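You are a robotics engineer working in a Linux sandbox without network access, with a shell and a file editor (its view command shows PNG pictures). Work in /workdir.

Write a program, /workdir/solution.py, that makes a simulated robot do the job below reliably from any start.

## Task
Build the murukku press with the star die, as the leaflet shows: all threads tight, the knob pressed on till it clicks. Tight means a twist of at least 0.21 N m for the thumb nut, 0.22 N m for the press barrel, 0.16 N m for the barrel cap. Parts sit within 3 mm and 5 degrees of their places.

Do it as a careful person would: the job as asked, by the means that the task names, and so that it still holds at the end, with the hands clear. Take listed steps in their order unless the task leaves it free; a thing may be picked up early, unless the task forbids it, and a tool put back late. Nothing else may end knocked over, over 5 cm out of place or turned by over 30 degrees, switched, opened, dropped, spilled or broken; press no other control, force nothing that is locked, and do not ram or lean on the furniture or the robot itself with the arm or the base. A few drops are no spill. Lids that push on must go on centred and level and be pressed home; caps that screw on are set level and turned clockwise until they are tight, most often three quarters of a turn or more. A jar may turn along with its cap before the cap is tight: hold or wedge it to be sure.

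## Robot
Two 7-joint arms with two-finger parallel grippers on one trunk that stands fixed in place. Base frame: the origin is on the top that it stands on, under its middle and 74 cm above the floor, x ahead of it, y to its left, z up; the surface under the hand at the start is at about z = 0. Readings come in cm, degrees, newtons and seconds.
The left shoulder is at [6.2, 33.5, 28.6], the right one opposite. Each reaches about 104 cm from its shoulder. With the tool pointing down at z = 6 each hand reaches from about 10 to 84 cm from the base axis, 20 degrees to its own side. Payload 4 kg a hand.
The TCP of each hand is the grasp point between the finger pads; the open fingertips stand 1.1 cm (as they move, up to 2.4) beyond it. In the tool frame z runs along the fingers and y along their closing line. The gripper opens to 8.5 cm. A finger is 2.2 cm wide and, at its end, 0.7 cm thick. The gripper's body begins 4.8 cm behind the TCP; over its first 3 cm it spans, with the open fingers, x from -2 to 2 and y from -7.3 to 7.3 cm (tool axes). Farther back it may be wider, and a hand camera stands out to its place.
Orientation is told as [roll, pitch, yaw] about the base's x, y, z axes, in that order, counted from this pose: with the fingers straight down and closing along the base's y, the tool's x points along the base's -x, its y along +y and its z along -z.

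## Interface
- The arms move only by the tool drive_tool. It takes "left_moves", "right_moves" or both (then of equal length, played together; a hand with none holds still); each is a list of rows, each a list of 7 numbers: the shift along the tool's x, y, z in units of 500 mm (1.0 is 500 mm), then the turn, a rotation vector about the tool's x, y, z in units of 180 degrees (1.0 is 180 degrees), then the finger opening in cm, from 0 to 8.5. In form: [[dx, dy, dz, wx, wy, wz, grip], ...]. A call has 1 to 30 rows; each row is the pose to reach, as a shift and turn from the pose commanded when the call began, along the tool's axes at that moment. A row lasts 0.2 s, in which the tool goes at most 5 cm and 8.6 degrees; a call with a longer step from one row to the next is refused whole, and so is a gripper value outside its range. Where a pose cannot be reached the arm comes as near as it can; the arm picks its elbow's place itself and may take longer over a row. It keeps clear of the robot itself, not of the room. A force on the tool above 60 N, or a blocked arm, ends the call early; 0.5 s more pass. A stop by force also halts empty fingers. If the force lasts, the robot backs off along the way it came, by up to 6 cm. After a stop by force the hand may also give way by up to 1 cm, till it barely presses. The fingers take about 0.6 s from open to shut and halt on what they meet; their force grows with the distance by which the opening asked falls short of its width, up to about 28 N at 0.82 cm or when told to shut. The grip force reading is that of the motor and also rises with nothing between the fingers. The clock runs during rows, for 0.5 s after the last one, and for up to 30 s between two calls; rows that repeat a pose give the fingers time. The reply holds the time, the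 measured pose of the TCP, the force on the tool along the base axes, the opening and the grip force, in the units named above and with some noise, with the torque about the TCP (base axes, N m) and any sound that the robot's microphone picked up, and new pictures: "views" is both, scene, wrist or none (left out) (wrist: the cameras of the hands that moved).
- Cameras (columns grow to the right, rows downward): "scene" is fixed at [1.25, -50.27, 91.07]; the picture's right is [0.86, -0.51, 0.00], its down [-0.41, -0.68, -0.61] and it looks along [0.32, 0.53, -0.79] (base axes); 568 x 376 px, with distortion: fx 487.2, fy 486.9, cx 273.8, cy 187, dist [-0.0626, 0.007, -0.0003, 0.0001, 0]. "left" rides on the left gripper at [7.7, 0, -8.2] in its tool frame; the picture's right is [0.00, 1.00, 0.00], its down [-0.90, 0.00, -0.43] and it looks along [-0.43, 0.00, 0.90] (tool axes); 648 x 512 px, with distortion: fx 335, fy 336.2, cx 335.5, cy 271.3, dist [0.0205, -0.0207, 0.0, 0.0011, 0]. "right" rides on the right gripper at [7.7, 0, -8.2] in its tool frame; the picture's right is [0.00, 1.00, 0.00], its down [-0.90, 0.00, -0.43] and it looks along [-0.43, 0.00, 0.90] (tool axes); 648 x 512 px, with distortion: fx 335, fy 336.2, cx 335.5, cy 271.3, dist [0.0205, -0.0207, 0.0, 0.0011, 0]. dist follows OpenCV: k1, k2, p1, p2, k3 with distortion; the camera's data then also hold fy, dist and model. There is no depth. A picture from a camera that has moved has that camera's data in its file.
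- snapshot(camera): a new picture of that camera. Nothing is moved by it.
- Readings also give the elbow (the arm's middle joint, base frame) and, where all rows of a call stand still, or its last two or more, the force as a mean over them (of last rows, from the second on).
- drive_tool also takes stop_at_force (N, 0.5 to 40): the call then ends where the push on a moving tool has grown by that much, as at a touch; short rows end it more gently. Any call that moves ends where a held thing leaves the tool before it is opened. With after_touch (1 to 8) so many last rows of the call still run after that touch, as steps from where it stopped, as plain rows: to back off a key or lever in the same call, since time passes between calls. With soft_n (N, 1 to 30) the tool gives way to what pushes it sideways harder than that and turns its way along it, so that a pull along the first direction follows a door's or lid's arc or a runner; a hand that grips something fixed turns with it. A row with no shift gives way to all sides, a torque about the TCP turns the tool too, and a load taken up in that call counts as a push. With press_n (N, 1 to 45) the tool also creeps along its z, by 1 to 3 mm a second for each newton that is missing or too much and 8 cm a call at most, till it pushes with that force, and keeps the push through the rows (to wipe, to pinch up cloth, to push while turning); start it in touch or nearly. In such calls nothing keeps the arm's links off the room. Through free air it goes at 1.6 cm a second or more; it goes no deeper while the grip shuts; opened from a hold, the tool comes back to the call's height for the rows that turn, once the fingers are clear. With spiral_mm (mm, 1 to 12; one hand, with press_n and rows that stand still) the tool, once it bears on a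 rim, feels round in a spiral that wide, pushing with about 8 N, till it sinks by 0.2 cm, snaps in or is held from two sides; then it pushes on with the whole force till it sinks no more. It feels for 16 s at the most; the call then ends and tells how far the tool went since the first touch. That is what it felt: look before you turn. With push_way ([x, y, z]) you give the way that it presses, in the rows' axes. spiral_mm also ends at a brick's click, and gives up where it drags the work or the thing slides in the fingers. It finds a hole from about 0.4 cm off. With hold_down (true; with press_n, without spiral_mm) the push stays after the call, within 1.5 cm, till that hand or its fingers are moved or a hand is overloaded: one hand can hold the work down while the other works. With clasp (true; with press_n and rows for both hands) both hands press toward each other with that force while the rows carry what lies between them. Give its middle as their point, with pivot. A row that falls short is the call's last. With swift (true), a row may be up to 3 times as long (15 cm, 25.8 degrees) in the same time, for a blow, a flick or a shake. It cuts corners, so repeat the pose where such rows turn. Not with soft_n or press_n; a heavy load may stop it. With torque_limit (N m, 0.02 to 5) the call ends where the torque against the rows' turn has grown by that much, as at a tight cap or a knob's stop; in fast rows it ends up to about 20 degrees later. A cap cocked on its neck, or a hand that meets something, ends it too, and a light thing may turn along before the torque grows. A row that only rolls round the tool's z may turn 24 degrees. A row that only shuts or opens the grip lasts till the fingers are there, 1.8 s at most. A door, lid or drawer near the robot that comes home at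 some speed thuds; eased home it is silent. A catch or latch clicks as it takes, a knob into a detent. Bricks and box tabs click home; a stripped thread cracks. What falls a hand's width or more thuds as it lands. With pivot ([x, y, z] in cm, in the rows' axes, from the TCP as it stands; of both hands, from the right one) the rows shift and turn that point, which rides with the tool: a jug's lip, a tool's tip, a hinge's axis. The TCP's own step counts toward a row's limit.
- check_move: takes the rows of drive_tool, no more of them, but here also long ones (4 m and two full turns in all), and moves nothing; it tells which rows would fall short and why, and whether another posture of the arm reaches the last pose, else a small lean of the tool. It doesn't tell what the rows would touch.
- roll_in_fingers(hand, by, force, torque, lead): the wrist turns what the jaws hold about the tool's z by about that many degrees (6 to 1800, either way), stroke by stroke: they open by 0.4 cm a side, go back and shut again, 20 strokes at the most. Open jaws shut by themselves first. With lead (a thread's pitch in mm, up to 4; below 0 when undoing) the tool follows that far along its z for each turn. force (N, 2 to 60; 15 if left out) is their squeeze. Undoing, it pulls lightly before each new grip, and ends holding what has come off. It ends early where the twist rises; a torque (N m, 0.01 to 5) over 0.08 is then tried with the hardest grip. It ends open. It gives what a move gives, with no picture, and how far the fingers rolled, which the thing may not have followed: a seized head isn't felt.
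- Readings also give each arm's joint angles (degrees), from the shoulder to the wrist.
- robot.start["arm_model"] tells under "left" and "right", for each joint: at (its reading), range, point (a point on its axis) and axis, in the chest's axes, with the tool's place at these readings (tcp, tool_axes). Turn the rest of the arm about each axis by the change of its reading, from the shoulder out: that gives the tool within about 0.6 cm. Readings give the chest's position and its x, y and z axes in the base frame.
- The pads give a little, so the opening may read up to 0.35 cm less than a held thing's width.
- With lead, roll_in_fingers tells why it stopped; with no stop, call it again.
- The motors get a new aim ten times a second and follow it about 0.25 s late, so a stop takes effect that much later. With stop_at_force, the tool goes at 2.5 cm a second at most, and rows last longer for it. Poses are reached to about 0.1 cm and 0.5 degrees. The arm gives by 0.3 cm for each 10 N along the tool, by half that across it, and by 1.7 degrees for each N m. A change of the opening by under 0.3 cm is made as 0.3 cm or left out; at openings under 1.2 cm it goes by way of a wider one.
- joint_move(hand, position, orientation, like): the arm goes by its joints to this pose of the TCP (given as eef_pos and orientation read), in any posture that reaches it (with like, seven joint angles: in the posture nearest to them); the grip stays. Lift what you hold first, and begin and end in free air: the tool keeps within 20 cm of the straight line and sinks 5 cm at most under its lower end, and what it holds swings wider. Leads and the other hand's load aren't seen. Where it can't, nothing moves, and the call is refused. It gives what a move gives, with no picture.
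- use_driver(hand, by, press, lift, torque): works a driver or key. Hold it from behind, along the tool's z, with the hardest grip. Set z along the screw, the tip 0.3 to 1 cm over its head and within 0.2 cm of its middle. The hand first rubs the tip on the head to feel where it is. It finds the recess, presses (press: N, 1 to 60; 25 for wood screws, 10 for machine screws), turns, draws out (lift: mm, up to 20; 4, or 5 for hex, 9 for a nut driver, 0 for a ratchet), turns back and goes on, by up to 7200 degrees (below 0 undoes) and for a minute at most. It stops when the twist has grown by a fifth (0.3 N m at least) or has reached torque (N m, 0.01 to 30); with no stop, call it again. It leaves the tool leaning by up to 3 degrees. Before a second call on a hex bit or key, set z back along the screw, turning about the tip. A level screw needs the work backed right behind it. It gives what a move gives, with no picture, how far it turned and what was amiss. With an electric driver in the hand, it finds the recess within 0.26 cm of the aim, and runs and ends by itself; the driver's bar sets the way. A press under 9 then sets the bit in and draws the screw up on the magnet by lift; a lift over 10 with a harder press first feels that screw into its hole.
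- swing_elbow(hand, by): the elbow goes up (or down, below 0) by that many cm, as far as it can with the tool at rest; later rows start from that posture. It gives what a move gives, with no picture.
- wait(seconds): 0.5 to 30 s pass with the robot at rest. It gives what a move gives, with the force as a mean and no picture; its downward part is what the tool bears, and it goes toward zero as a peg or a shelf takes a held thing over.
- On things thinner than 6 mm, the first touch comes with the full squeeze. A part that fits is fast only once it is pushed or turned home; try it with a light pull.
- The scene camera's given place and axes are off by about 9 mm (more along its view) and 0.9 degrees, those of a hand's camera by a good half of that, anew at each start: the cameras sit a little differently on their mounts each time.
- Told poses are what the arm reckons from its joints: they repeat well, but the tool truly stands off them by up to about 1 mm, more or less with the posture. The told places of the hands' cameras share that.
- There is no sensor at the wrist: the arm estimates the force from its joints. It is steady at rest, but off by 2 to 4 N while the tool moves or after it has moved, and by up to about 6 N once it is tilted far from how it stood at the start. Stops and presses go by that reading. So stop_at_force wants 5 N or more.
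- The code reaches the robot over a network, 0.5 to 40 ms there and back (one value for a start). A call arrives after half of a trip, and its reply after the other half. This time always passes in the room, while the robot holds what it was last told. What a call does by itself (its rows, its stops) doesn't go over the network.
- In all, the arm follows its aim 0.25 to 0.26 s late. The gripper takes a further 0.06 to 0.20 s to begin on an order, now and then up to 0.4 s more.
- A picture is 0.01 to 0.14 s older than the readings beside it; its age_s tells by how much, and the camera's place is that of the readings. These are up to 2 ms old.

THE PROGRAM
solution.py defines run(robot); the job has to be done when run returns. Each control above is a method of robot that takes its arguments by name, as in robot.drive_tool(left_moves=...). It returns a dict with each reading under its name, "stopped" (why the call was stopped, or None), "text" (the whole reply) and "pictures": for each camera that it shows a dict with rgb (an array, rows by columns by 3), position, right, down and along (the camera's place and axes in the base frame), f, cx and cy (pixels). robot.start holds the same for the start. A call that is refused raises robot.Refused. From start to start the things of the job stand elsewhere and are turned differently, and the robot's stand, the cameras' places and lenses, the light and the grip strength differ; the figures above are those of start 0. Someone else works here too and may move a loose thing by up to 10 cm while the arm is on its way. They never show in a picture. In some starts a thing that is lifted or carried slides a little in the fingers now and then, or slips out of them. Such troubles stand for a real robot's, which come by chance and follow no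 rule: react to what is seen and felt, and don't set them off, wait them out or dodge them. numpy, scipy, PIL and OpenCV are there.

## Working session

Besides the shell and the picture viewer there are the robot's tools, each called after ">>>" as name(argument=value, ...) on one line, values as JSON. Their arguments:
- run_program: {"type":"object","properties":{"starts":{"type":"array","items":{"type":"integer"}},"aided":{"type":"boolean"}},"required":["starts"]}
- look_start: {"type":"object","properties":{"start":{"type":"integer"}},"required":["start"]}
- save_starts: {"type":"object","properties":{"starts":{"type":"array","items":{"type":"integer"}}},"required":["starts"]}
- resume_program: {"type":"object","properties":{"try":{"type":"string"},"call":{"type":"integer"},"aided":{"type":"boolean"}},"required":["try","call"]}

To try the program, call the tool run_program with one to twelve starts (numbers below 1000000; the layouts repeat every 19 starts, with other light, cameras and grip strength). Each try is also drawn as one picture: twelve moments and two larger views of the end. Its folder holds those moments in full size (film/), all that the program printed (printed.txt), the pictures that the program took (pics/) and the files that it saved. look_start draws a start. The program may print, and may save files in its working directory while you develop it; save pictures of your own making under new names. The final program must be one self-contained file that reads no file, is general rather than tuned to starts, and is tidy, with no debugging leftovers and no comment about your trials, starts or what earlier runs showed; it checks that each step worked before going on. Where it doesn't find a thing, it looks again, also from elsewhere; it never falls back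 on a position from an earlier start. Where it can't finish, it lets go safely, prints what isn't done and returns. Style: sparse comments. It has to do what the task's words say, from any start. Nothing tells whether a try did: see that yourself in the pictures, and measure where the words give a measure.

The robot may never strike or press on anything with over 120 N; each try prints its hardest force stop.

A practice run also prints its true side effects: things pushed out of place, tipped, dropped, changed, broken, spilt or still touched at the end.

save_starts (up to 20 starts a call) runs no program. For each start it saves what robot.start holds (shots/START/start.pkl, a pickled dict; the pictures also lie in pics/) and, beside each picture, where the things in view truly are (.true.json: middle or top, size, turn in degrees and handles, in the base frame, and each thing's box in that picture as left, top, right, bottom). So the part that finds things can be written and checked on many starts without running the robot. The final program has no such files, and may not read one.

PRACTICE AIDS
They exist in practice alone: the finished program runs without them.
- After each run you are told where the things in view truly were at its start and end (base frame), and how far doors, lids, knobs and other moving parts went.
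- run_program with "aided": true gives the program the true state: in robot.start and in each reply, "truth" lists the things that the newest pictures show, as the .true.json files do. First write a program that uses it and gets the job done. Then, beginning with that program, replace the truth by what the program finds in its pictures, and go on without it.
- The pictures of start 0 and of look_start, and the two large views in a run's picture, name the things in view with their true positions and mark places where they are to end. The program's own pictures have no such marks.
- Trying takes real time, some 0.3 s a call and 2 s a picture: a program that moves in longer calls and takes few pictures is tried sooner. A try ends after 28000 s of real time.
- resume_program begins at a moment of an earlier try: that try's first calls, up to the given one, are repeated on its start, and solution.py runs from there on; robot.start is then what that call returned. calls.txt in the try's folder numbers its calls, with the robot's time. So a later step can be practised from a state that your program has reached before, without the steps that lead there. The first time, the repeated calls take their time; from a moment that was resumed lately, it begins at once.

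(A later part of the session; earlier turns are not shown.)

```bash
cd /workdir; sed -n 420,840p src/f_job.py
```

```text
                    then = seats[self.room.other(arm)] or (40,)
                elif lean == 0 and seats[arm]:
                    then = seats[arm]
                else:
                    relays += 1
                    then = relays <= 3 and self.at_spot(arm, part, grasp, width, part.stance(pose.R), self.able, q)
                    cost += 30
                options.append(then and (cost + then[0] + (lean or 0) / 4, arm, *way))
            found = best(options)
            if found and found[0] < 45:
                break
        return found

    def plan(self, step):
        """How to take the part, as (cost, arm, posture, pose of the part, grasp, gaps)."""
        covered = self.covered(step.part, step.part.pose)
        for tight, leans in ((False, (0, 20, 40)), (True, (0, 7, 13, 20, 30, 40, 48, 56, 64)), (True, [None])):
            self.room.tight, self.makeshift = tight, None in leans
            found = self.best_pick(step, leans)
            if found and not (covered and self.setbacks > 4):
                return found
        step.part.lose(step.part.middle)
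        raise Covered('it lies under the yoke') if covered else Trouble('no hand can get at it')


class Job(Planner):
    """Handles the parts."""

    def fetch(self, step):
        """Returns the arm that now holds the part by its top."""
        part = step.part
        for _ in range(6):
            if not part.pose:
                self.hunt(step)
            _, arm, q, part.pose, grasp, gaps = self.plan(step)
            self.travel(arm, q)
            if self.still_there(self.look(arm), part, 0.8) and self.pick(arm, part, grasp, *gaps):
                if arm.stance.tilt > 45 and not self.makeshift:
                    arm = self.hand_over(arm)
                if arm in self.able and angle(arm.hold.axis, -Z) < 12 and not self.makeshift:
                    return arm
                self.put_down(arm, self.able)
        raise Trouble('it could not be taken')

    def pick(self, arm, part, grasp, opening, width):
        tool = part.pose @ grasp
        arm.drive(tool + tool.axis * (2 - STANDOFF), opening)
        if arm.drive(tool, step=0.5, stop_at_force=10)['stopped']:
            part.lose(part.middle)
        if not part.pose or not self.still_there(self.look(arm), part, 0.35):
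            self.withdraw(arm, opening, STANDOFF)
            return False
        pose = part.pose
        self.close_on(arm, part, pose, grasp, width)
        part.lose(part.middle)
        self.lift(arm, pose)
        return True

    def lift(self, arm, pose):
        """A part that hangs askew on the press would jam, so its low end is raised first."""
        lowest = arm.load.at(pose).heights.min()
        if 4 < pose.tilt < 40 and lowest > ALOFT:
            pose = Pose(pose.p + Z * (pose.p[2] - lowest), align(pose.axis, Z) @ pose.R)
            arm.drive(pose @ arm.hold.inverse(), step=0.3)
        arm.stance = arm.load.stance(pose.R)
        arm.drive(arm.aim + 0.9 * self.way_out(arm.load, pose, arm.aim), step=1.5)
        self.check_grip(arm)

    def close_on(self, arm, part, pose, grasp, width):
        arm.drive(grip=0)
        if abs(arm.gap - width) > 0.3:
            part.lose(pose.p)
            raise Trouble('the fingers missed it')
        hold = arm.pose.inverse() @ pose
        arm.load, arm.hold, arm.pinch = part, hold + Y * -hold(grasp(Z * 1.5))[1], arm.gap

    def check_grip(self, arm):
        arm.load.near = arm.pose.p
        if abs(arm.gap - arm.pinch) > 0.28:
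            raise Trouble('it slipped from the fingers')

    def check_hold(self, arm, view):
        """Sees how the part now sits in the fingers; returns how sure that is."""
        part, options, pad = arm.load, [], Pose(Z * 1.5)
        self.check_grip(arm)
        slight = (0, 0, 0), (0, 0.4, 0), (0, -0.3, 0), (0.3, 0, 0), (-0.3, 0, 0), (0, 0.1, 8), (0, 0.1, -8)
        for slides in (slight, itertools.product((-0.6, 0, 0.6), (0, 0.35, 0.7), (-14, 0, 14))):
            for x, z, lean in slides:
                guess = view.tool @ pad @ Pose([x, 0, z], spin(Y, lean)) @ pad.inverse() @ arm.hold
                pose = fit([view], part.at(guess), 0.35, IN_HAND, axes=view.tool.R)
                doubt = 0.04 * bool(options) + 0.04 * (slides is not slight)
                options.append((doubt - likeness([view], part.at(pose)), pose))
            if best(options)[0] < -0.65:
                break
        doubt, pose = best(options)
        arm.hold = view.tool.inverse() @ pose
        return -doubt

    def withdraw(self, arm, opening, distance):
        """Lets go and backs off along the fingers."""
        if abs(opening - arm.grip) > 0.2:
            arm.drive(grip=opening)
        arm.load = None
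        arm.drive(arm.aim + arm.aim.axis * -distance, step=1.5)
        arm.drive(grip=8.5)

    def hand_over(self, giver):
        """The other hand takes the part by its top; returns that arm."""
        part, taker = giver.load, self.room.other(giver)
        for _, given, taken, grasp in itertools.islice(self.meetings(giver, part, giver.hold), 8):
            with contextlib.suppress(NoWay):
                self.travel(giver, given)
                self.travel(taker, taken)
                break
        else:
            raise Trouble('there is no room for both hands')
        self.check_hold(giver, self.look(giver))
        pose = giver.pose @ giver.hold
        tool = pose @ grasp
        taker.drive(tool + tool.axis * (1 - STANDOFF), part.width + 1.2)
        if taker.drive(tool, step=0.5, stop_at_force=10)['stopped']:
            raise Trouble('the hands are in each other\'s way')
        self.check_grip(giver)
        self.close_on(taker, part, pose, grasp, part.width)
        taker.stance = Pose()
        self.withdraw(giver, part.width + 1.2, STANDOFF)
        self.check_grip(taker)
        return taker

    def put_down(self, arm, takers):
        part = arm.load
        found = self.at_spot(arm, part, arm.hold.inverse(), arm.pinch, arm.stance, takers)
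        if not found:
            raise Trouble('there is no place to put it down')
        _, q, pose = found
        self.travel(arm, q)
        self.check_hold(arm, self.look(arm))
        tool = part.nearest(pose, arm.aim @ arm.hold) @ arm.hold.inverse()
        arm.drive(tool + Z * 1.0, step=1.5)
        arm.drive(tool + Z * -0.25, step=0.12, stop_at_force=7)
        self.check_grip(arm)
        arm.drive(arm.pose + Z * 0.03)
        self.withdraw(arm, arm.pinch + 1.5, STANDOFF)
        part.pose = part.settled(pose)

    def locate_base(self, view, step, held=()):
        """The pose of the step's base as this hand sees it."""
        others = [*held, *(thing for thing in self.press if thing is not step.base)]
        return fit([view], step.base, 0.25, (0.1, 0.1, 0.01, 0.01, 0.01, 0.2), others)

    def lower(self, arm, step):
        """Brings the held part onto its seat; returns the pose of the base."""
        part = step.part
        found = self.at_seat(arm, step, arm.hold.inverse())
        if not found:
            raise Trouble('the seat is out of reach')
        self.travel(arm, found[1])

        def height():
            self.check_grip(arm)
            return (arm.pose @ arm.hold).p[2]

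        for tries in range(3):
            view = self.look(arm)
            if self.check_hold(arm, view) < 0.45:
                raise Trouble('it does not sit right in the fingers')
            base = self.locate_base(view, step, [part.at(view.tool @ arm.hold)])
            tool = part.nearest(step.seat(0, base), arm.aim @ arm.hold) @ arm.hold.inverse()
            arm.drive(tool + Z * (step.entry + 0.7), step=1)
            arm.drive(tool + Z * (step.home if step.lead else step.stop - 0.35), step=0.12, stop_at_force=7)
            if step.stop + 0.3 < height() < step.entry + 0.3 and (tries or part.shape.round):
                arm.drive(dwell=3, press_n=10, spiral_mm=3)
            sunk = step.lead and height() < step.stop - 0.45
            if height() < step.stop + 0.3 and not sunk:
                return base
            self.draw_up(arm, step)
            if sunk:
                raise NoThread('it meets no thread')
        raise Trouble('it does not go on')

    def draw_up(self, arm, step):
        """Lifts the held part straight off its seat."""
        rise = step.entry + HOVER - (arm.aim @ arm.hold).p[2]
        stopped = arm.drive(arm.aim + Z * rise, step=0.5, stop_at_force=20)['stopped']
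        self.check_grip(arm)
        if stopped:
            arm.load = None
            raise Trouble('it does not come off')

    def reach_seat(self, step):
        """Brings an open hand over a part that is on its seat; returns the arm and the pose of the base."""
        found = best(self.price(arm, self.at_seat(arm, step, step.part.grasp())) for arm in self.arms)
        if not found:
            raise Trouble('the seat is out of reach')
        _, arm, q = found
        self.travel(arm, q)
        base = self.locate_base(self.look(arm), step, [step.part])
        step.part.lose(base.p)
        return arm, base

    def straddle(self, arm, step, base):
        """Centres the open fingers on a part that is on its seat."""
        arm.drive(grip=max(arm.grip, step.part.width + 0.9))
        arm.load = None
        tool = upright(step.seat(step.home + 0.3 + step.part.grasp().p[2], base).p, bearing(arm.aim.R[:, 0]))
        if arm.drive(tool, step=0.5, stop_at_force=14)['stopped']:
            raise Trouble('the fingers cannot get round it')

    def roll(self, arm, step, base, **how):
        """Turns the part on its seat; returns why that ended and how far the fingers rolled."""
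        self.straddle(arm, step, base)
        reply = arm.call('roll_in_fingers', hand=arm.side, **how)
        arm.aim, arm.grip, why = arm.pose, arm.gap, reply['stopped'] or ''
        if 'hold nothing' in why:
            raise Trouble('it fell off')
        return why, abs(reply.get('fingers rolled', 0))

    def tighten(self, arm, step, base):
        """Screws the part down until the twist is reached twice running; tells whether it went the whole way."""
        turned = stops = 0
        for _ in range(10):
            why, degrees = self.roll(arm, step, base, by=720, torque=step.torque, lead=step.lead)
            turned, stops = turned + degrees, stops + 1 if 'torque asked' in why or 'too hard' in why else 0
            if stops > 1:
                step.fastened = True
                return turned > 0.7 * step.thread
            if not stops and turned > step.thread + 1000:
                break
        raise Trouble('it does not come tight')

    def take_off(self, step):
        """Takes a part off its seat again; returns the arm that holds it."""
        part = step.part
        arm, base = self.reach_seat(step)
        self.straddle(arm, step, base)
        step.fastened = False
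        for _ in range(int(step.thread / 720) + 3 if step.lead else 0):
            self.roll(arm, step, base, by=-720, force=30, torque=3 * step.torque, lead=-step.lead)
            if arm.gap < part.width + 0.3:
                break
        self.close_on(arm, part, step.seat(step.stop, base), part.grasp(), part.width)
        arm.stance = Pose()
        self.draw_up(arm, step)
        return arm

    def rock(self, arm, step, base):
        """Dabs round the seat's rim with shut fingers, which tips in a die that hangs there askew."""
        middle = upright(step.seat(step.entry + 0.45 + fingertips(0), base).p, bearing(arm.aim.R[:, 0]))
        for shift in compass(6) * 2.6:
            arm.drive(middle + shift + Z * HOVER, 0, step=1.5)
            arm.drive(middle + shift, step=0.1, stop_at_force=8)
            arm.drive(middle + shift + Z * HOVER)

    def push(self, arm, step, base, forces):
        """Pushes on top of the part with shut fingers, harder each time, until it clicks."""
        part = step.part
        arm.drive(grip=max(arm.grip, part.width + 1.2))
        arm.load = None
        top = step.stop + 2 * part.shape.middle[2] + fingertips(0)
        over = upright(step.seat(top + 1, base).p, bearing(arm.aim.R[:, 0]))
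        arm.drive(over, step=1.5)
        arm.drive(grip=0)
        arm.drive(over + Z * (step.home - step.stop - 1.2), step=0.15, stop_at_force=6)
        for force in forces:
            arm.drive(dwell=8, press_n=force)
            if arm.clicked or arm.pose.p[2] < top + step.home - step.stop - 1:
                break
        arm.drive(over, step=0.5)
        step.fastened = step.clicks and (arm.clicked or step.fastened)

    def confirm(self, arm, step, base, felt):
        """Lets go and, unless it was felt to go home, sees whether the part sits where it belongs."""
        part = step.part
        top = max(self.press_top, part.at(step.seat(step.stop)).heights.max())
        self.withdraw(arm, max(arm.grip, part.width + 1.2), top + 5.5 - arm.aim.p[2])
        view = self.look(arm)
        seen = part.at(fit([view], part.at(step.seat(step.home, base)), 0.25, ON_SEAT, self.press))
        pose = step.base.pose @ base.inverse() @ seen.pose
        if not (felt or likeness([view], seen, self.press) > 0.45 and step.done(pose)):
            raise Trouble('it is not home')
        part.pose = pose

    def mount(self, step):
        part = step.part
        if not part.pose:
            self.hunt(step)
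        if step.done(part.pose):
            return
        step.rocked = part is self.die and not step.rocked and step.meets(part.pose, step.entry + 3, 1.2, 60)
        seated = step.rocked or step.fastens and step.meets(part.pose, step.stop)
        if seated and not step.lead:
            arm, base = self.reach_seat(step)
        else:
            take = self.fetch if not seated else self.turn_over if step.wrong_end else self.take_off
            arm = take(step)
            step.fastened = step.wrong_end = False
            base = self.lower(arm, step)
        part.lose(arm.pose.p)
        felt = step.lead and self.tighten(arm, step, base)
        if step.rocked:
            self.rock(arm, step, base)
        if step.clicks or step.rocked:
            self.push(arm, step, base, (14, 24, 34, 45) if step.clicks else (8,))
        self.confirm(arm, step, base, felt)

    def turn_over(self, step):
        """Takes the part off its seat; returns the arm that then holds it by its other end."""
        arm = self.take_off(step)
        arm.hold, arm.stance = step.part.flipped(arm.hold), step.part.flipped(arm.stance)
        return self.hand_over(arm)

    def set_aside(self, step):
        part = step.part
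        if not part.pose:
            self.hunt(step)
        if step.meets(part.pose, step.stop + 0.3):
            self.put_down(self.take_off(step), self.arms)
        elif part.heights.min() > ALOFT:
            self.bring_out(step)
        elif not all(self.still_there(view, part, 0.8) for view in self.peer(part.middle, 16, [])):
            part.lose(step.base.pose.p)
            raise Trouble('it may still be on the press')

    def bring_out(self, step):
        self.put_down(self.fetch(step), self.arms)

    def free_hands(self):
        """Backs the empty hands off, then puts down what is still held."""
        for arm in sorted(self.arms, key=lambda arm: bool(arm.load)):
            part = arm.load
            if part:
                part.lose(arm.pose.p)
                arm.call('wait', seconds=1.5)
                if arm.gap > 0.3:
                    with contextlib.suppress(Trouble):
                        self.put_down(arm, self.arms)
            if arm.grip < 8.4:
                part = arm.load
                if part:
                    part.lose(arm.pose.p)
                self.withdraw(arm, max(arm.gap + 1, part.width + 1 if part else 0), STANDOFF)

    def attempt(self, action, step):
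        """Carries out the action, and after a setback looks where the part is and tries again."""
        for setbacks in range(9):
            self.setbacks = setbacks
            try:
                return action(step)
            except Trouble as trouble:
                print(f'{step.part.name}: {trouble}')
                self.free_hands()
                if isinstance(trouble, NoThread) and step.base.two_way or isinstance(trouble, Covered) and setbacks:
                    raise
        raise Trouble(f'the {step.part.name} could not be handled')

    def strip(self, base):
        """Takes off all that has been built onto the base. The die cannot be gripped and stays in the yoke."""
        while self.press[-1] is not base:
            if self.press.pop() is self.die:
                self.die.lose(self.die.middle)
            else:
                self.attempt(self.set_aside, self.next_step)

    def go_back(self, step, trouble):
        """Undoes as much as is needed to get on with the step."""
        if isinstance(trouble, Covered):
            self.strip(self.stand)
            self.attempt(self.bring_out, step)
        else:
            # The barrel's ends look alike, but the cap may take on only one of them.
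            self.strip(step.base)
            self.press.pop()
            self.next_step.wrong_end = True

    @property
    def next_step(self):
        return self.steps[len(self.press) - 1]

    def build(self):
        self.survey()
        reversals = 0
        while len(self.press) <= len(self.steps):
            step = self.next_step
            part = step.part
            for arm in self.arms:
                arm.clicked = False
            try:
                self.attempt(self.mount, step)
            except (Covered, NoThread) as trouble:
                reversals += 1
                if reversals > 5:
                    raise
                self.go_back(step, trouble)
                continue
            level = Pose([*part.pose.p[:2], step.home], spin(Z, bearing(part.pose.R[:, 0])))
            part.pose = level if part is self.yoke else step.seat(step.home)
            self.press.append(part)


def run(robot):
    job = Job(robot)
    try:
        job.build()
        print('The press is built.')
    except (Trouble, ValueError) as trouble:
        missing = ', '.join(part.name for part in job.parts if part not in job.press)
        print(f'Stopped: {trouble}. Not fitted: {missing}.')
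        with contextlib.suppress(Trouble):
            job.free_hands()
    for arm in job.arms:
        if arm.parking is not None and not arm.parked:
            with contextlib.suppress(Trouble):
                job.park(arm)
```

```bash
cd /workdir; cat src/c_vision.py; cat dev/basin.py
```

```text
# ---------------------------------------------------------------- seeing

CAMERA_MOUNT = np.array([7.7, 0, -8.2])
ON_TABLE = (2, 2, 0.01, 0.01, 0.01, 10)


def ramp(values, low, high):
    return np.clip((values - low) / (high - low), 0, 1)


def colour_maps(rgb):
    """How much each pixel looks like each material, judged against the blue of the table."""
    red, green, blue = cv2.split(np.log(cv2.GaussianBlur(rgb.astype(np.float32), (0, 0), 0.7) + 10))
    warmth, lime = red - blue, green - (red + blue) / 2
    bluish = (blue > 4.2) & (warmth > -0.7) & (warmth < -0.1) & (np.abs(lime - 0.05) < 0.1)
    if bluish.sum() > 2000:
        counts, bins = np.histogram(warmth[bluish], 15, (-0.7, -0.1))
        table = bluish & (np.abs(warmth - bins[counts.argmax()] - 0.02) < 0.06)
        warmth, lime = warmth - np.median(warmth[table]), lime - np.median(lime[table])
    else:
        warmth, lime = warmth + 0.3, lime - 0.05
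    lit = ramp(np.maximum(red, blue), 3.3, 3.7)
    warm, deep, yellow = ramp(warmth, 0.12, 0.3) * lit, ramp(warmth, 0.5, 0.7), ramp(lime, 0.02, 0.07)
    return {'lit': lit, 'warm': warm, 'brass': warm * yellow, 'pale': warm * (1 - yellow) * (1 - deep),
            'wood': warm * (1 - yellow) * np.maximum(deep, ramp(lime, -0.06, -0.1)),
            'table': ramp(np.abs(warmth) + 2 * np.abs(lime), 0.3, 0.17) * lit}


def finger_outlines(gap):
    """Point sets in the tool frame whose hulls cover the hand where its camera sees it."""
    tip, pad = fingertips(gap), gap / 2
    finger = [(1.15, pad, tip), (1.15, pad + 0.8, tip), (1.15, pad + 1.5, tip - 0.9),
              (1.15, pad + 2, tip - 3.8), (1.15, pad, tip - 3.8)]
    links = [(1.5, pad - 0.3, tip - 3.6), (1.5, pad + 2.3, tip - 3.4), (2, pad + 3.3, tip - 4.8),
             (2, 7.3, -6.5), (2, 1, -6.5)]
    return [np.vstack([np.multiply(points, [side, hand, 1]) for side in (-1, 1)])
            for points in (finger, links) for hand in (-1, 1)] + [
        np.array([(x, y, -4.7) for x in (-2.1, 2.1, 5) for y in (-3, 3)]) - np.outer([0, 0, 0, 0, 1, 1], 3 * Z)]


class View:
    """A picture of a hand's camera, with the place it was taken from."""

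    def __init__(self, picture, arm, balls):
        self.picture, self.arm, self.balls = picture, arm, balls
        self.tool, self.gap = arm.pose, arm.gap
        self.axes = np.column_stack([picture['right'], picture['down'], picture['along']])
        tones = cv2.GaussianBlur(np.log(picture['rgb'].astype(np.float32) + 40), (0, 0), 0.8)
        self.tones = 1.7 * tones - 0.7 * tones.mean(2, keepdims=True)
        self.colours = colour_maps(picture['rgb'])
        self.mask(MAST)

    @property
    def camera(self):
        return Pose(self.tool(CAMERA_MOUNT), self.axes) @ Pose(self.arm.eye[:3], turn(self.arm.eye[3:]))

    def project(self, points):
        seen, lens = self.camera.local(points), self.picture
        x, y = (seen[..., k] / np.maximum(seen[..., 2], 0.2) for k in (0, 1))
        k1, k2, p1, p2, k3 = lens['dist']
        r = np.minimum(x * x + y * y, 2)
        radial = 1 + r * (k1 + r * (k2 + r * k3))
        u = (x * radial + 2 * p1 * x * y + p2 * (r + 2 * x * x)) * lens['f'] + lens['cx']
        v = (y * radial + 2 * p2 * x * y + p1 * (r + 2 * y * y)) * lens['fy'] + lens['cy']
        return np.stack([u, v], -1).clip(-5000, 5000).astype(np.float32)

    def mask(self, things):
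        """Notes for each pixel how far it sees before the robot or one of these things is in the way."""
        corners = unit(np.array([d for d in itertools.product((-1, 0, 1), repeat=3) if any(d)]))
        clouds = ([self.tool(points) for points in finger_outlines(self.gap)]
                  + [ball[:3] + corners * ball[3] * 1.1 for ball in self.balls]
                  + [thing.pose(thing.shape.cloud) for thing in things])
        self.sight, camera = np.full(self.tones.shape[:2], 500, np.float32), self.camera
        for nearest, cloud in sorted(((np.linalg.norm(cloud - camera.p, axis=1).min(), cloud) for cloud in clouds),
                                     key=lambda entry: -entry[0]):
            cloud = cloud[unit(camera.local(cloud))[:, 2] > 0.3]
            if len(cloud) > 2:
                cv2.fillConvexPoly(self.sight, cv2.convexHull(self.project(cloud).astype(np.int32)), nearest - 2)
        self.sight = cv2.erode(self.sight, np.ones((7, 7)), borderValue=0)

    def sample(self, image, pixels):
        flat = pixels.ndim == 2
        values = cv2.remap(image, pixels[None] if flat else pixels, None, cv2.INTER_LINEAR)
        return values[0] if flat else values

    def shows(self, point):
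        return self.sample(self.sight, self.project(point[None]))[0] > np.linalg.norm(point - self.camera.p)

    def visible(self, points, things):
        _, across, ahead = self.tool.local(points).T
        between_pads = (np.abs(across) < self.gap / 2 - 0.2) & (ahead < 6)
        distances = np.where(between_pads, 1, np.linalg.norm(points - self.camera.p, axis=1))
        shown = self.sample(self.sight, self.project(points)) > distances
        rays = points[shown, None] + unit(self.camera.p - points[shown])[:, None] * np.geomspace(0.03, 14, 60)[:, None]
        shown[shown] = ~np.any([thing.shape.holds(thing.pose.local(rays)).any(1) for thing in things], 0)
        return shown

    def edges(self, thing, others, reach):
        """The thing's visible edge points, their normals in the picture, and the nearest steps of colour."""
        points, tangents, outward = thing.shape.edges(thing.pose.local(self.camera.p))
        shown = self.visible(thing.pose(points + outward * 0.04), [thing, *others])
        if shown.sum() < 8:
            return None
        points, tangents = thing.pose(points[shown]), tangents[shown] @ thing.pose.R.T
        pixels = self.project(points)
        normals = unit(self.project(points + tangents * 0.05) - pixels)[:, ::-1] * [1, -1]
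        offsets = np.arange(-reach - 1, reach + 1.01, 0.25)
        lines = (pixels[:, None] + normals[:, None] * offsets[:, None]).astype(np.float32)
        profile = cv2.remap(self.tones, lines, None, cv2.INTER_CUBIC, borderMode=cv2.BORDER_REPLICATE)
        steps, offsets = np.linalg.norm(profile[:, 8:] - profile[:, :-8], axis=2), offsets[4:-4]
        crest = np.pad((steps[:, 1:-1] >= steps[:, 2:]) & (steps[:, 1:-1] >= steps[:, :-2]), ((0, 0), (1, 1)))
        peak = np.argmax(steps * crest * np.exp(-(offsets / reach) ** 2 / 2), 1)
        return points, normals, offsets[peak], ramp(steps[np.arange(len(peak)), peak] * (peak > 0), 0.04, 0.19)


def fit(views, thing, span=0.7, slack=ON_TABLE, others=(), axes=np.eye(3), arms=()):
    """Draws the thing's edges onto those that the pictures show within span of them, and returns its pose.

    slack is how far it may shift and turn along the axes; the cameras of the given arms are set right as well.
    """
    first, pivot = thing.pose, thing.middle
    stiffness = np.concatenate([slack] + [[0.6] * 3 + [0.7] * 3] * len(arms)) ** -2.0
    state = np.concatenate([np.zeros(6)] + [arm.eye for arm in arms])
    for width in span * 0.7 ** np.arange(2 + np.log(span / 0.2) / 0.35):
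        rows, misses, weights, reaches = [], [], [], []
        for view in views:
            reach = max(2, round(view.picture['f'] * width / np.linalg.norm(pivot - view.camera.p)))
            found = view.edges(thing, others, reach)
            if found:
                points, normals, offsets, strength = found
                camera = view.camera
                seen = camera.local(points)
                pull = np.c_[normals, -(normals * seen[:, :2]).sum(1) / seen[:, 2]] * view.picture['f'] / seen[:, 2:]
                push = pull @ camera.R.T
                lever = np.radians(np.cross(points - pivot - axes @ state[:3], push))
                eye = -np.hstack([pull, np.radians(np.cross(seen, pull))])
                rows.append(np.hstack([push @ axes, lever @ axes] + [eye * (arm is view.arm) for arm in arms]))
                misses.append(offsets)
                weights.append(strength)
                reaches.append(np.full(len(offsets), reach))
        if not rows:
            break
        rows, misses, weights, reaches = map(np.concatenate, (rows, misses, weights, reaches))
        step = np.zeros(len(state))
        for _ in range(8):
            weighted = rows.T * weights / (1 + ((misses - rows @ step) * 3 / reaches) ** 2)
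            step = np.linalg.solve(weighted @ rows + np.diag(stiffness), weighted @ misses - stiffness * state)
        state = state + step
        R = turn(axes @ state[3:6])
        thing = thing.at(Pose(pivot + axes @ state[:3] - R @ pivot, R) @ first)
        for arm, eye in zip(arms, state[6:].reshape(-1, 6)):
            arm.eye = eye
    return thing.pose


def likeness(views, thing, others=()):
    """From 0 to 1: how well edges and colour bear out that the thing is there."""
    edges, coloured, area = [], 0, 1
    skin, normals = thing.pose(thing.shape.cloud + thing.shape.normals * 0.05), thing.shape.normals @ thing.pose.R.T
    for view in views:
        found = view.edges(thing, others, 3)
        if found:
            edges += list(found[3] * ramp(np.abs(found[2]), 2, 0.8))
            facing = (unit(view.camera.p - skin) * normals).sum(1) ** 2 * view.visible(skin, [thing, *others])
            pixels = view.project(skin)
            coloured += facing @ view.sample(view.colours[thing.colour], pixels)
            area += facing @ np.maximum(view.sample(view.colours['lit'], pixels), 0.3)
    return sum(edges) / (len(edges) + 4) * ramp(coloured / area, 0, 0.5)


class Chart:
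    """A grid over the table, on which pictures are laid as seen from above."""

    def __init__(self, middle=(35, 0), half=(50, 70), cell=0.25):
        self.corner, self.cell = np.subtract(middle[:2], half), cell
        xs, ys = (np.arange(0, 2 * size, cell) for size in half)
        self.points = np.dstack([*np.meshgrid(xs + self.corner[0], ys + self.corner[1]), np.zeros((len(ys), len(xs)))])

    def read(self, image, points):
        cells = np.round((points[..., :2] - self.corner) / self.cell).astype(int)
        return image[cells[..., 1].clip(0, len(image) - 1), cells[..., 0].clip(0, image.shape[1] - 1)]

    def gaps(self, marked):
        """For each cell, how far it is to the nearest marked one."""
        return cv2.distanceTransform((~marked).astype(np.uint8), cv2.DIST_L2, 5).clip(0, 1000) * self.cell

    def layers(self, views, colour, level):
        """What each view shows of that colour at that height, and how well it sees each cell."""
        points, values, weights = self.points + Z * level, [], []
        for view in views:
            pixels = view.project(points)
            values.append(view.sample(view.colours[colour], pixels))
            ways = view.camera.p - points
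            distances = np.linalg.norm(ways, axis=-1)
            weights.append((view.sample(view.sight, pixels) > distances) * (ways[..., 2] / distances) ** 4)
        return np.array(values), np.array(weights)

    def peaks(self, images, kernels, turns, count):
        """The places where the kernels, turned alike, suit their images best, as poses."""
        middle, top, which = ((len(kernels[0]) - 1) / 2,) * 2, -1.0, 0
        for degrees in turns:
            matrix = cv2.getRotationMatrix2D(middle, -degrees, 1)
            response = sum(cv2.filter2D(np.float32(image), -1, cv2.warpAffine(np.float32(kernel), matrix, kernel.shape),
                                        borderType=cv2.BORDER_CONSTANT) for image, kernel in zip(images, kernels))
            which, top = np.where(response > top, degrees, which), np.maximum(response, top)
        for _ in range(count):
            cell = np.unravel_index(top.argmax(), top.shape)
            if top[cell] < 0.15:
                break
            yield Pose(self.points[cell], spin(Z, which[cell]))
            top[apart(self.points, self.points[cell]) < 2.5] = -1

    def search(self, views, thing, rest, count=3, others=()):
        """Places where the thing may be in that rest pose, as (likeness, pose). It is matched slice by slice."""
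        points, normals = thing.shape.skin(self.cell * 0.6)
        cloud, normals = rest(points), normals @ rest.R.T
        low, high = cloud[:, 2].min(), cloud[:, 2].max()
        levels = np.linspace(low, high, 2 * int((high - low) / 1.7) + 3)[1::2]
        half = int((apart(cloud, 0 * X).max() + 1.5) / self.cell)
        disc = cv2.getStructuringElement(cv2.MORPH_ELLIPSE, (3, 3))
        images, insides, arounds = [], [], []
        for level in levels:
            values, weights = self.layers(views, thing.colour, level)
            images.append((values * weights).sum(0) / (weights.sum(0) + 1e-3))
            near = cloud[np.abs(cloud[:, 2] - level) <= (high - low) / len(levels) / 2 + 0.01]
            columns, rows = np.round(near[:, :2] / self.cell).astype(int).T + half
            inside = np.zeros((2 * half + 1,) * 2, np.float32)
            inside[rows, columns] = 1
            insides.append(inside)
            arounds.append(cv2.dilate(inside, disc, iterations=round(1 / self.cell)) - inside)
        kernels = np.array(insides) / np.sum(insides) - 0.85 * np.array(arounds) / np.sum(arounds)
        if thing.shape.round and abs(rest.axis[2]) > 0.99:
            turns = [0]
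        else:
            turns = np.arange(0, 360, 4 if half * self.cell > 6.5 else 10)
        found = []
        for place in self.peaks(images, kernels, turns, count):
            pose = fit(views, thing.at(place @ rest), min(1.1, 0.3 * thing.shape.reach), others=others)
            found.append((likeness(views, thing.at(pose), others), pose))
        return found

    def leaflet(self, views):
        """Finds the leaflet by its foot, where the table shows in front of it and at both ends."""
        values, weights = self.layers(views, 'table', 0.2)
        covered = (1 - (values * (weights > 0)).max(0)) * self.layers(views, 'warm', 0.2)[0].max(0)
        x, y = np.meshgrid(*[np.arange(-int(25 / self.cell), int(25 / self.cell) + 1) * self.cell] * 2)
        behind, within = (x > 0) & (x < 4), np.abs(y) < 21
        areas = behind & within, (x < 0) & (x > -1.5) & within, behind & ~within & (np.abs(y) < 24)
        kernel = sum(share * area / area.sum() for share, area in zip((1, -0.6, -0.4), areas))
        found = []
        for place in self.peaks([covered], [kernel], range(0, 360, 3), 8):
            sheet = Thing(LEAFLET, place @ Pose(Z * 0.2, spin(Y, -LEAFLET_SLOPE)), 'pale')
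            pose = fit(views, sheet, 2)
            found.append((likeness(views, sheet.at(pose)), pose))
        return found
"""python3 dev/basin.py RUN:START ..: basin search against the truth"""
exec(open('/workdir/dev/room.py').read())
from multiprocessing import Pool
def one(a):
    run,s=map(int,a.split(':'))
    L=[l.split() for l in open(f'/workdir/runs/{run:03d}_start{s}/log.txt').read().split('\nsurvey')[0].split('\n') if l.startswith('look')]
    j,vs,ds=loadv(run,s,[int(l[1]) for l in L]); k,_,d2=loadv(run,s,len(L)+1)
    for a_,e in zip(j.arms,d2[0]['eyes']): a_.eye=e
    j.leaflet.pose=k.leaflet.pose; j.screen(vs)
    T=[t['centre'] for d in ds for t in d['truth'] or [] if 'basin' in t['name']]; t=time.time()
    o=sorted(j.chart.search(vs,Thing(BASIN,None,'pale'),Pose(),8),key=lambda x:-x[0])
    j.room.things=[]; j.find_basin(vs); got=j.room.things and j.room.things[0].pose.p[:2]
    return f"{a} L{s%19} true {T[:1]} got {got} "+' '.join(f'{x[0]:.2f}@{x[1].p[:2].round()}' for x in o[:1]+[x for x in o if apart(x[1].p,o[0][1].p)>3][:1])+f' {time.time()-t:.0f}s'
with Pool(2) as P: print('\n'.join(P.map(one,sys.argv[1:],1)))
```

```bash
cd /workdir; cat src/b_parts.py; cat dev/room.py dev/vis1.py dev/clutter.py
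```

```text
def tube(inner, outer, low, high, x=0.0, y=0.0):
    return Lathe([(inner, low), (outer, low), (outer, high), (inner, high)], x, y)


class Shape:
    """Bodies that belong together, with a cloud of points on their faces."""

    def __init__(self, *bodies, pitch=0.6):
        self.bodies = bodies
        self.cloud, self.normals = self.skin(pitch)
        self.middle = (self.cloud.min(0) + self.cloud.max(0)) / 2
        self.reach = np.linalg.norm(self.cloud - self.middle, axis=1).max() + pitch
        self.round = len(bodies) == 1 and isinstance(bodies[0], Lathe)

    def skin(self, pitch):
        return map(np.vstack, zip(*(face for body in self.bodies for face in body.skin(pitch))))

    def edges(self, eye):
        return map(np.vstack, zip(*(edge for body in self.bodies for edge in body.edges(eye))))

    def holds(self, points):
        return np.any([body.holds(points) for body in self.bodies], 0)


class Thing:
    two_way = False

    def __init__(self, shape, pose=None, colour='warm', name=''):
        self.shape, self.pose, self.colour, self.name = shape, pose, colour, name

    def at(self, pose):
        return Thing(self.shape, pose, self.colour, self.name)

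    @property
    def middle(self):
        return self.pose(self.shape.middle)

    @property
    def heights(self):
        return self.pose(self.shape.cloud)[:, 2]

    def distance(self, points, radii=0.0):
        """From balls to the thing; only a lower bound where that is over 4 cm."""
        gaps = np.linalg.norm(points - self.middle, axis=-1) - self.shape.reach
        near = gaps - radii < 4
        if near.any():
            local = self.pose.local(points[near])
            gaps[near] = np.min([body.distance(local) for body in self.shape.bodies], 0)
        return gaps - radii

    def resting(self, R, level=0.0):
        """The pose in which it rests over the origin when it is turned that way."""
        points = next(self.shape.skin(0.15)) @ R.T
        return Pose([*-(R @ self.shape.middle)[:2], level - points[:, 2].min()], R)


class Part(Thing):
    """A piece of the press. It is pinched on its axis, the fingertips going depth past that point.

    It can rest at each of the tilts, on the table or at the levels given; the first is how it is laid out.
    """

    def __init__(self, name, shape, colour, width, pinch, depth, tilts, levels=(), two_way=False):
        super().__init__(shape, None, colour, name)
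        self.width, self.pinch, self.depth, self.two_way = width, pinch, depth, two_way
        self.rests = [self.resting(spin(X, tilt), level)
                      for tilt, level in itertools.zip_longest(tilts, levels, fillvalue=0)]
        self.azimuths = [a for a in range(0, 360, 15) if shape.round or abs(wrap(a, 180)) <= 30]
        self.near = None

    def lose(self, near):
        self.pose, self.near = None, near

    def flipped(self, pose):
        return pose @ Pose(2 * self.shape.middle, spin(X, 180))

    def nearest(self, pose, reference):
        """Of the poses that look the same as this one, the one that is turned most like the reference."""
        if self.two_way and pose.axis @ reference.axis < 0:
            pose = self.flipped(pose)
        R = pose.R.T @ reference.R
        degrees = bearing(np.array([R[0, 0] + R[1, 1], R[1, 0] - R[0, 1]]))
        return pose @ Pose(R=spin(Z, degrees if self.shape.round else 180 * np.round(degrees / 180)))

    def grasp(self, azimuth=0.0, lean=0.0, share=1.0):
        """A pose of the tool in the part's frame; from the side, a long part is taken near its middle."""
        R = spin(Z, azimuth) @ spin(Y, lean) @ DOWN
        pinch = min(self.pinch, 4.3) if abs(lean) > 45 else self.pinch
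        return Pose(Z * pinch + R[:, 2] * (self.depth * share - fingertips(self.width)), R)

    def by_corners(self, pose, grasp):
        """A leaning grasp, shifted so that only the pads' low corners pinch the part and clear what it lies on."""
        tool, goal = pose @ grasp, pose(Z * self.pinch)
        corners = tool([(side, 0, fingertips(self.width)) for side in (-1.1, 1.1)])
        goal[2] = max(goal[2] - 0.6, self.at(pose).heights.min() + 0.15)
        return pose.inverse() @ (tool + (goal - corners[corners[:, 2].argmin()]))

    def pinches(self, pose, lean, tight):
        """For each way of holding the hand, a list of (grasp, width), the deepest first."""
        tilt = 90 * round(pose.tilt / 90)
        for slant, azimuth in itertools.product({tilt - lean, tilt + lean}, self.azimuths):
            grasps = [self.grasp(azimuth, slant, share) for share in (1, 0.6, 0.2)]
            tool = pose @ grasps[0]
            if abs(tool.R[2, 1]) < 0.55 and tool.axis[2] < -0.4:
                if lean and tight:
                    grasps.append(self.by_corners(pose, grasps[0]))
                yield [(grasp, self.width) for grasp in grasps]

    def makeshifts(self, pose):
        """The same for pinches on any two sides that face the pads."""
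        points, normals = self.shape.skin(0.15)
        sides = [spin(Y, lean) for lean in range(0, 360, 18)] + [spin(X, 90), spin(X, -90)]
        turns = [spin(Z, azimuth) @ side @ DOWN for azimuth in range(0, 360, 15) for side in sides]
        for R, shift in itertools.product([R for R in turns if (pose.R @ R)[2, 2] < -0.85], (0, -2, 2, -4.5, 4.5)):
            (along, across, ahead), facing = ((points - self.shape.middle) @ R).T, normals @ R[:, 1]
            strip, group = np.abs(along - shift) < 1.1, []
            for tips in ahead[strip].min() + np.array([3, 2, 1, 0.5]) if strip.any() else ():
                between, firm = across[strip & (ahead < tips)], strip & (ahead < tips - 0.3)
                width, middle = np.ptp(between), (between.min() + between.max()) / 2
                touched = firm & (np.abs(across - middle) > width / 2 - 0.05)
                if width < 7.6 and facing[touched].min(initial=0) < -0.985 and facing[touched].max() > 0.985:
                    group.append((Pose(self.shape.middle + R @ [shift, middle, tips - fingertips(width)], R), width))
            yield group

    def stance(self, R):
        """How to set it down when it is turned that way. The yoke is leaned off its rim, to settle upright."""
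        tilt = angle(R[:, 2], Z)
        if not self.shape.round and 50 < tilt < 130:
            R = turn(unit(np.cross(R[:, 2], Z)) * (tilt - 50)) @ R
        return self.resting(R)

    def settled(self, pose):
        """Where it ends when it is let go in that pose."""
        if not 5 < pose.tilt < 55:
            return pose
        return Pose(pose(self.shape.middle) * [1, 1, 0]) @ self.resting(align(pose.axis, Z) @ pose.R)


class Step:
    """Where a part goes. Heights are those of its underside: where it first meets its base, where it
    comes to a stop when lowered, and where it ends."""

    def __init__(self, part, base, entry, stop, home, x=0.0, lead=0.0, torque=0.0, clicks=False):
        self.part, self.base, self.entry, self.stop, self.home = part, base, entry, stop, home
        self.x, self.lead, self.torque, self.clicks = x, lead, torque, clicks
        self.thread = lead and (stop - home) * 3600 / lead
        self.fastens = bool(lead or clicks)
        self.fastened = self.wrong_end = self.rocked = False

    def seat(self, height, base=None):
        base = base or self.base.pose
        return Pose(base(X * self.x) * [1, 1, 0] + Z * height, spin(Z, bearing(base.R[:, 0])))

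    def meets(self, pose, height, leeway=0.8, lean=25):
        """Whether the part, in that pose, is on its seat and no higher than that."""
        seat, middle = self.seat(height), self.part.shape.middle
        pose = self.part.nearest(pose, seat)
        return (apart(pose(middle), seat.p) < leeway and pose.tilt < lean
                and self.home - 1.2 < pose(middle)[2] - middle[2] < height + 0.25)

    def done(self, pose):
        return self.meets(pose, self.home, 0.35, 5) and self.fastened == self.fastens and not self.wrong_end


# ---------------------------------------------------------------- the press and the room

STUDS, FOOT_TOP, POST_TOP, STUD_TOP = 7.0, 1.6, 6.2, 8.8

STAND = Shape(Block(20, 10, 0, 1.4),
              *(tube(0, 0.4, 1, 1.75, x, y) for x in (-8.8, 8.8) for y in (-3.8, 3.8)),
              *(Lathe([(0, 1), (1, 1), (1, 6.12), (0.39, 6.12), (0.39, 8.72), (0.31, STUD_TOP), (0, STUD_TOP)], x)
                for x in (-STUDS, STUDS)), pitch=1.0)
YOKE = Shape(Lathe([(1.78, 0), (2.9, 0), (2.9, 2.1), (2.56, 2.1), (2.44, 1.98), (2.44, 0.88), (1.78, 0.88)]),
             *(Block(3.6, 1.84, 0, 1, x) for x in (-4.4, 4.4)),
             *(tube(0.44, 1.4, 0, 1.1, x) for x in (-STUDS, STUDS)))
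NUT = Shape(Lathe([(0.415, 0), (0.9, 0), (0.9, 0.5), (1.5, 0.5), (1.5, 1.6), (0.415, 1.6)]), pitch=0.4)
DIE = Shape(Lathe([(0, 0), (2.25, 0), (2.36, 0.12), (2.36, 0.4), (2.25, 0.52), (0, 0.52)]))
BARREL = Shape(Lathe([(2.04, 0.12), (2.16, 0), (2.4, 0), (2.4, 2.75), (2.46, 2.75), (2.46, 4.75), (2.4, 4.75),
                      (2.4, 7.5), (2.16, 7.5), (2.04, 7.38)]))
PLUNGER = Shape(Lathe([(0, 0), (1.99, 0), (1.99, 1.55), (0.6, 1.55), (0.6, 10.8), (0.39, 10.8),
                       (0.39, 12.08), (0.27, 12.2), (0, 12.2)]))
CAP = Shape(Lathe([(2.42, 0), (2.86, 0), (2.86, 1.55), (1.1, 1.55), (1.1, 2.15), (0.65, 2.15), (0.65, 1.1),
                   (2.42, 1.1)]))
KNOB = Shape(Lathe([(0.4, 0), (1.3, 0), (1.3, 2.04), (2.08, 2.04), (2.1, 3.15), (1.45, 3.92), (0, 4), (0, 1.5),
                    (0.4, 1.5)]))
DIE_REST = Shape(Block(15, 6, 0, 1.1), tube(0, 1.5, 1, 2.55, -4), tube(0, 2.38, 2.6, 3.1, 4))
LEAFLET, LEAFLET_SLOPE, LEAFLET_DEPTH = Shape(Block(30.3, 42, -0.15, 0, 15.15), pitch=2.0), 61.0, 19.3
BASIN = Shape(Lathe([(0, 0), (8, 0), (11, 8.1), (0, 8.1)]), pitch=1.5)
WALL = Shape(Block(40, 400, 0, 200, 20), pitch=20.0)
COLUMN = Shape(tube(0, 5.3, 0, 33), pitch=2.0)
MAST = [Thing(Shape(tube(0, 5.3, 0, 9)), Pose([1, 0, 0])),
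        Thing(Shape(Block(19, 6.4, 7, 12.5, -1)), Pose()),
        Thing(Shape(Block(4, 4, 0, 85), pitch=2.0), Pose([0.5, 0, 10], spin(Y, -13)))]


def leaflet_steps(stand):
    yoke = Part('yoke', YOKE, 'pale', 5.8, 1.3, 0.9, (0, 90, 180))
    nuts = [Part('thumb nut', NUT, 'brass', 3.0, 1.1, 0.7, (0, 90, 180)) for _ in range(2)]
    die = Part('star die', DIE, 'brass', 4.72, 0.26, 0.28, (0, 90, 0, 90), (2.6, 1.1), two_way=True)
    barrel = Part('barrel', BARREL, 'brass', 4.84, 3.75, 0.7, (90, 0), two_way=True)
    plunger = Part('plunger', PLUNGER, 'pale', 1.2, 9.2, 0.9, (0, 98.6))
    cap = Part('cap', CAP, 'brass', 5.72, 0.8, 0.55, (0, 90, 180))
    knob = Part('knob', KNOB, 'wood', 4.16, 2.6, 0.8, (0, 70, 180))
    return [Step(yoke, stand, STUD_TOP, POST_TOP, POST_TOP),
            *(Step(nut, stand, STUD_TOP, 8.05, 7.3, x, 1.25, 0.32) for nut, x in zip(nuts, (-STUDS, STUDS))),
            Step(die, yoke, 8.3, 8.4, 7.1),
            Step(barrel, yoke, 8.3, 8.2, 7.6, lead=2.0, torque=0.33),
            Step(plunger, barrel, 15.1, 7.6, 7.6),
            Step(cap, barrel, 19.8, 14.8, 14.0, lead=2.0, torque=0.25),
            Step(knob, cap, 19.8, 18.7, 18.4, clicks=True)]
exec(open('/workdir/dev/vis1.py').read())
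def room_of(run,s,n):
    """job with the room as surveyed, in the state of look n"""
    L=[l.split() for l in open(f'/workdir/runs/{run:03d}_start{s}/log.txt').read().split('\nsurvey')[0].split('\n') if l.startswith('look')]
    j,vs,ds=loadv(run,s,[int(l[1]) for l in L])
    for t in (j.stand,j.leaflet,j.rest,*j.parts): t.pose=None
    first=[v for v,l in zip(vs,L) if l[2]=='sweep']
    for v in vs: v.mask(MAST)
    j.find_stand(first); j.find_leaflet(first)
    for a in j.arms: a.parking=j.choose_parking(a)
    j.take_stock(vs)
    d=pickle.load(open(f'/workdir/runs/{run:03d}_start{s}/v{n:03d}.pkl','rb')); j.readings.update(d['rd'])
    for t,p in zip((j.stand,j.leaflet,j.rest,*j.parts),d['things']): t.pose=p and Pose(*p)
    j.press=[j.stand]+[j.parts[k] for k in d['press']]
    for a in j.arms: a.aim=a.pose
    return j
import glob,pickle,time,sys,os
exec(''.join(open(f).read() for f in sorted(glob.glob(os.environ.get('SRC','/workdir/src')+'/[a-f]_*.py'))))
sys.path.insert(0,'/workdir/dev'); from mont import mont
np.set_printoptions(precision=2,suppress=True,linewidth=200)
class R_: pass
_st={}
def start_of(s):
    if s%19 not in _st: _st[s%19]=pickle.load(open(f'/workdir/shots/{s%19}/start.pkl','rb'))
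    return _st[s%19]
def loadv(run,s,ns):
    """-> job (state of last), views, dicts"""
    r=R_(); r.start=start_of(s); j=Job(r); vs=[]; ds=[]
    for n in ([ns] if isinstance(ns,int) else ns):
        d=pickle.load(open(f'/workdir/runs/{run:03d}_start{s}/v{n:03d}.pkl','rb')); ds.append(d)
        j.readings.update(d['rd']); arm=j.arms[HANDS.index(d['side'])]; arm.eye=d['eye']
        for t,p in zip((j.stand,j.leaflet,j.rest,*j.parts),d['things']): t.pose=p and Pose(*p)
        j.press=[j.stand]+[j.parts[k] for k in d.get('press',range(d['step']))]
        pic=dict(d['pic']); pic['rgb']=cv2.imdecode(pic['rgb'],1)
        if d['hold']: arm.load=j.parts[d['step']]; arm.hold=Pose(*d['hold']); arm.pinch=arm.gap
        vs.append(j.view(pic,arm))
    return j,vs,ds
def draw(v,things,scale=1,others=()):
    im=cv2.resize(v.picture['rgb'][...,::-1]*(0.6+0.4*(v.sight[...,None]>16)),None,fx=scale,fy=scale,interpolation=cv2.INTER_CUBIC).clip(0,255).astype(np.uint8)
    for t in things:
        f=t.pose and v.edges(t,others,2)
        if f:
            for q in (v.project(f[0])+.5)*scale-.5: cv2.circle(im,tuple(np.round(q).astype(int).tolist()),int(scale>1.5),(0,0,255),-1)
    return im
def crop(v,things,at,half=110,scale=2,others=()):
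    im=draw(v,things,scale,others); c=(v.project(at[None])[0]*scale).astype(int); h=half*scale
    im=cv2.copyMakeBorder(im,h,h,h,h,0); c=np.clip(c,0,[im.shape[1]-2*h,im.shape[0]-2*h]); return im[c[1]:c[1]+2*h,c[0]:c[0]+2*h]
NAMES={'press yoke':0,'thumb nut':1,'star die':3,'press barrel':4,'plunger':5,'barrel cap':6,'plunger knob':7}
def true_thing(j,t):
    """only for tilt 0/90/180"""
    p=j.parts[NAMES[t['name']]]; R=spin(Z,t['yaw'])@spin(Y,t['tilt']); return p.at(Pose(np.array(t['centre'])-R@p.shape.middle,R))
def count(run,s): return len(glob.glob(f'/workdir/runs/{run:03d}_start{s}/v*.pkl'))
"""python3 dev/clutter.py RUN:START ..: draws the clutter map with the true basin"""
exec(open('/workdir/dev/room.py').read())
from multiprocessing import Pool
def one(a):
    run,s=map(int,a.split(':')); got={}
    m=Job.map_table
    def spy(self,views): got['v']=views; m(self,views)
    Job.map_table=spy; j=room_of(run,s,12); Job.map_table=m; views=got['v']; C=j.chart
    pts=C.points; acc=0; W=0
    for v in views:
        px=v.project(pts); w=(v.sample(v.sight,px)>np.linalg.norm(v.camera.p-pts,axis=-1))*(unit(v.camera.p-pts)[...,2]**6)
        acc=acc+v.sample(v.picture['rgb'].astype(np.float32),px)*w[...,None]; W=W+w
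    im=(acc/(W[...,None]+1e-6))[...,::-1].astype(np.uint8).copy()
    cl=[t for t in j.room.things if isinstance(t,Clutter)][0]; mask=(cl.gaps<=0).astype(np.uint8)
    cv2.drawContours(im,cv2.findContours(mask,cv2.RETR_LIST,cv2.CHAIN_APPROX_NONE)[0],-1,(0,0,255),1)
    T={t['name']:t for f in sorted(glob.glob(f'/workdir/runs/{run:03d}_start{s}/v0[01]*.pkl'))[::-1] for t in pickle.load(open(f,'rb'))['truth'] or []}
    b=T.get('dough basin'); out=None
    if b:
        c=np.array(b['centre']); r=b['size'][0]/2; rim=c*[1,1,0]+compass(36)*r+Z*8; out=round(float(cl.distance(rim).max()),1)
        cv2.circle(im,tuple(((c[:2]-C.corner)/C.cell).astype(int).tolist()),int(r/C.cell),(0,255,0),1)
    return im[::-1],f'{s} L{s%19} {out}',b and b['size']
with Pool(2) as P: R=P.map(one,sys.argv[1:],1)
print([r[1] for r in R],R[0][2]); mont([r[0] for r in R],7,'/workdir/my/a.jpg',[r[1] for r in R])
```

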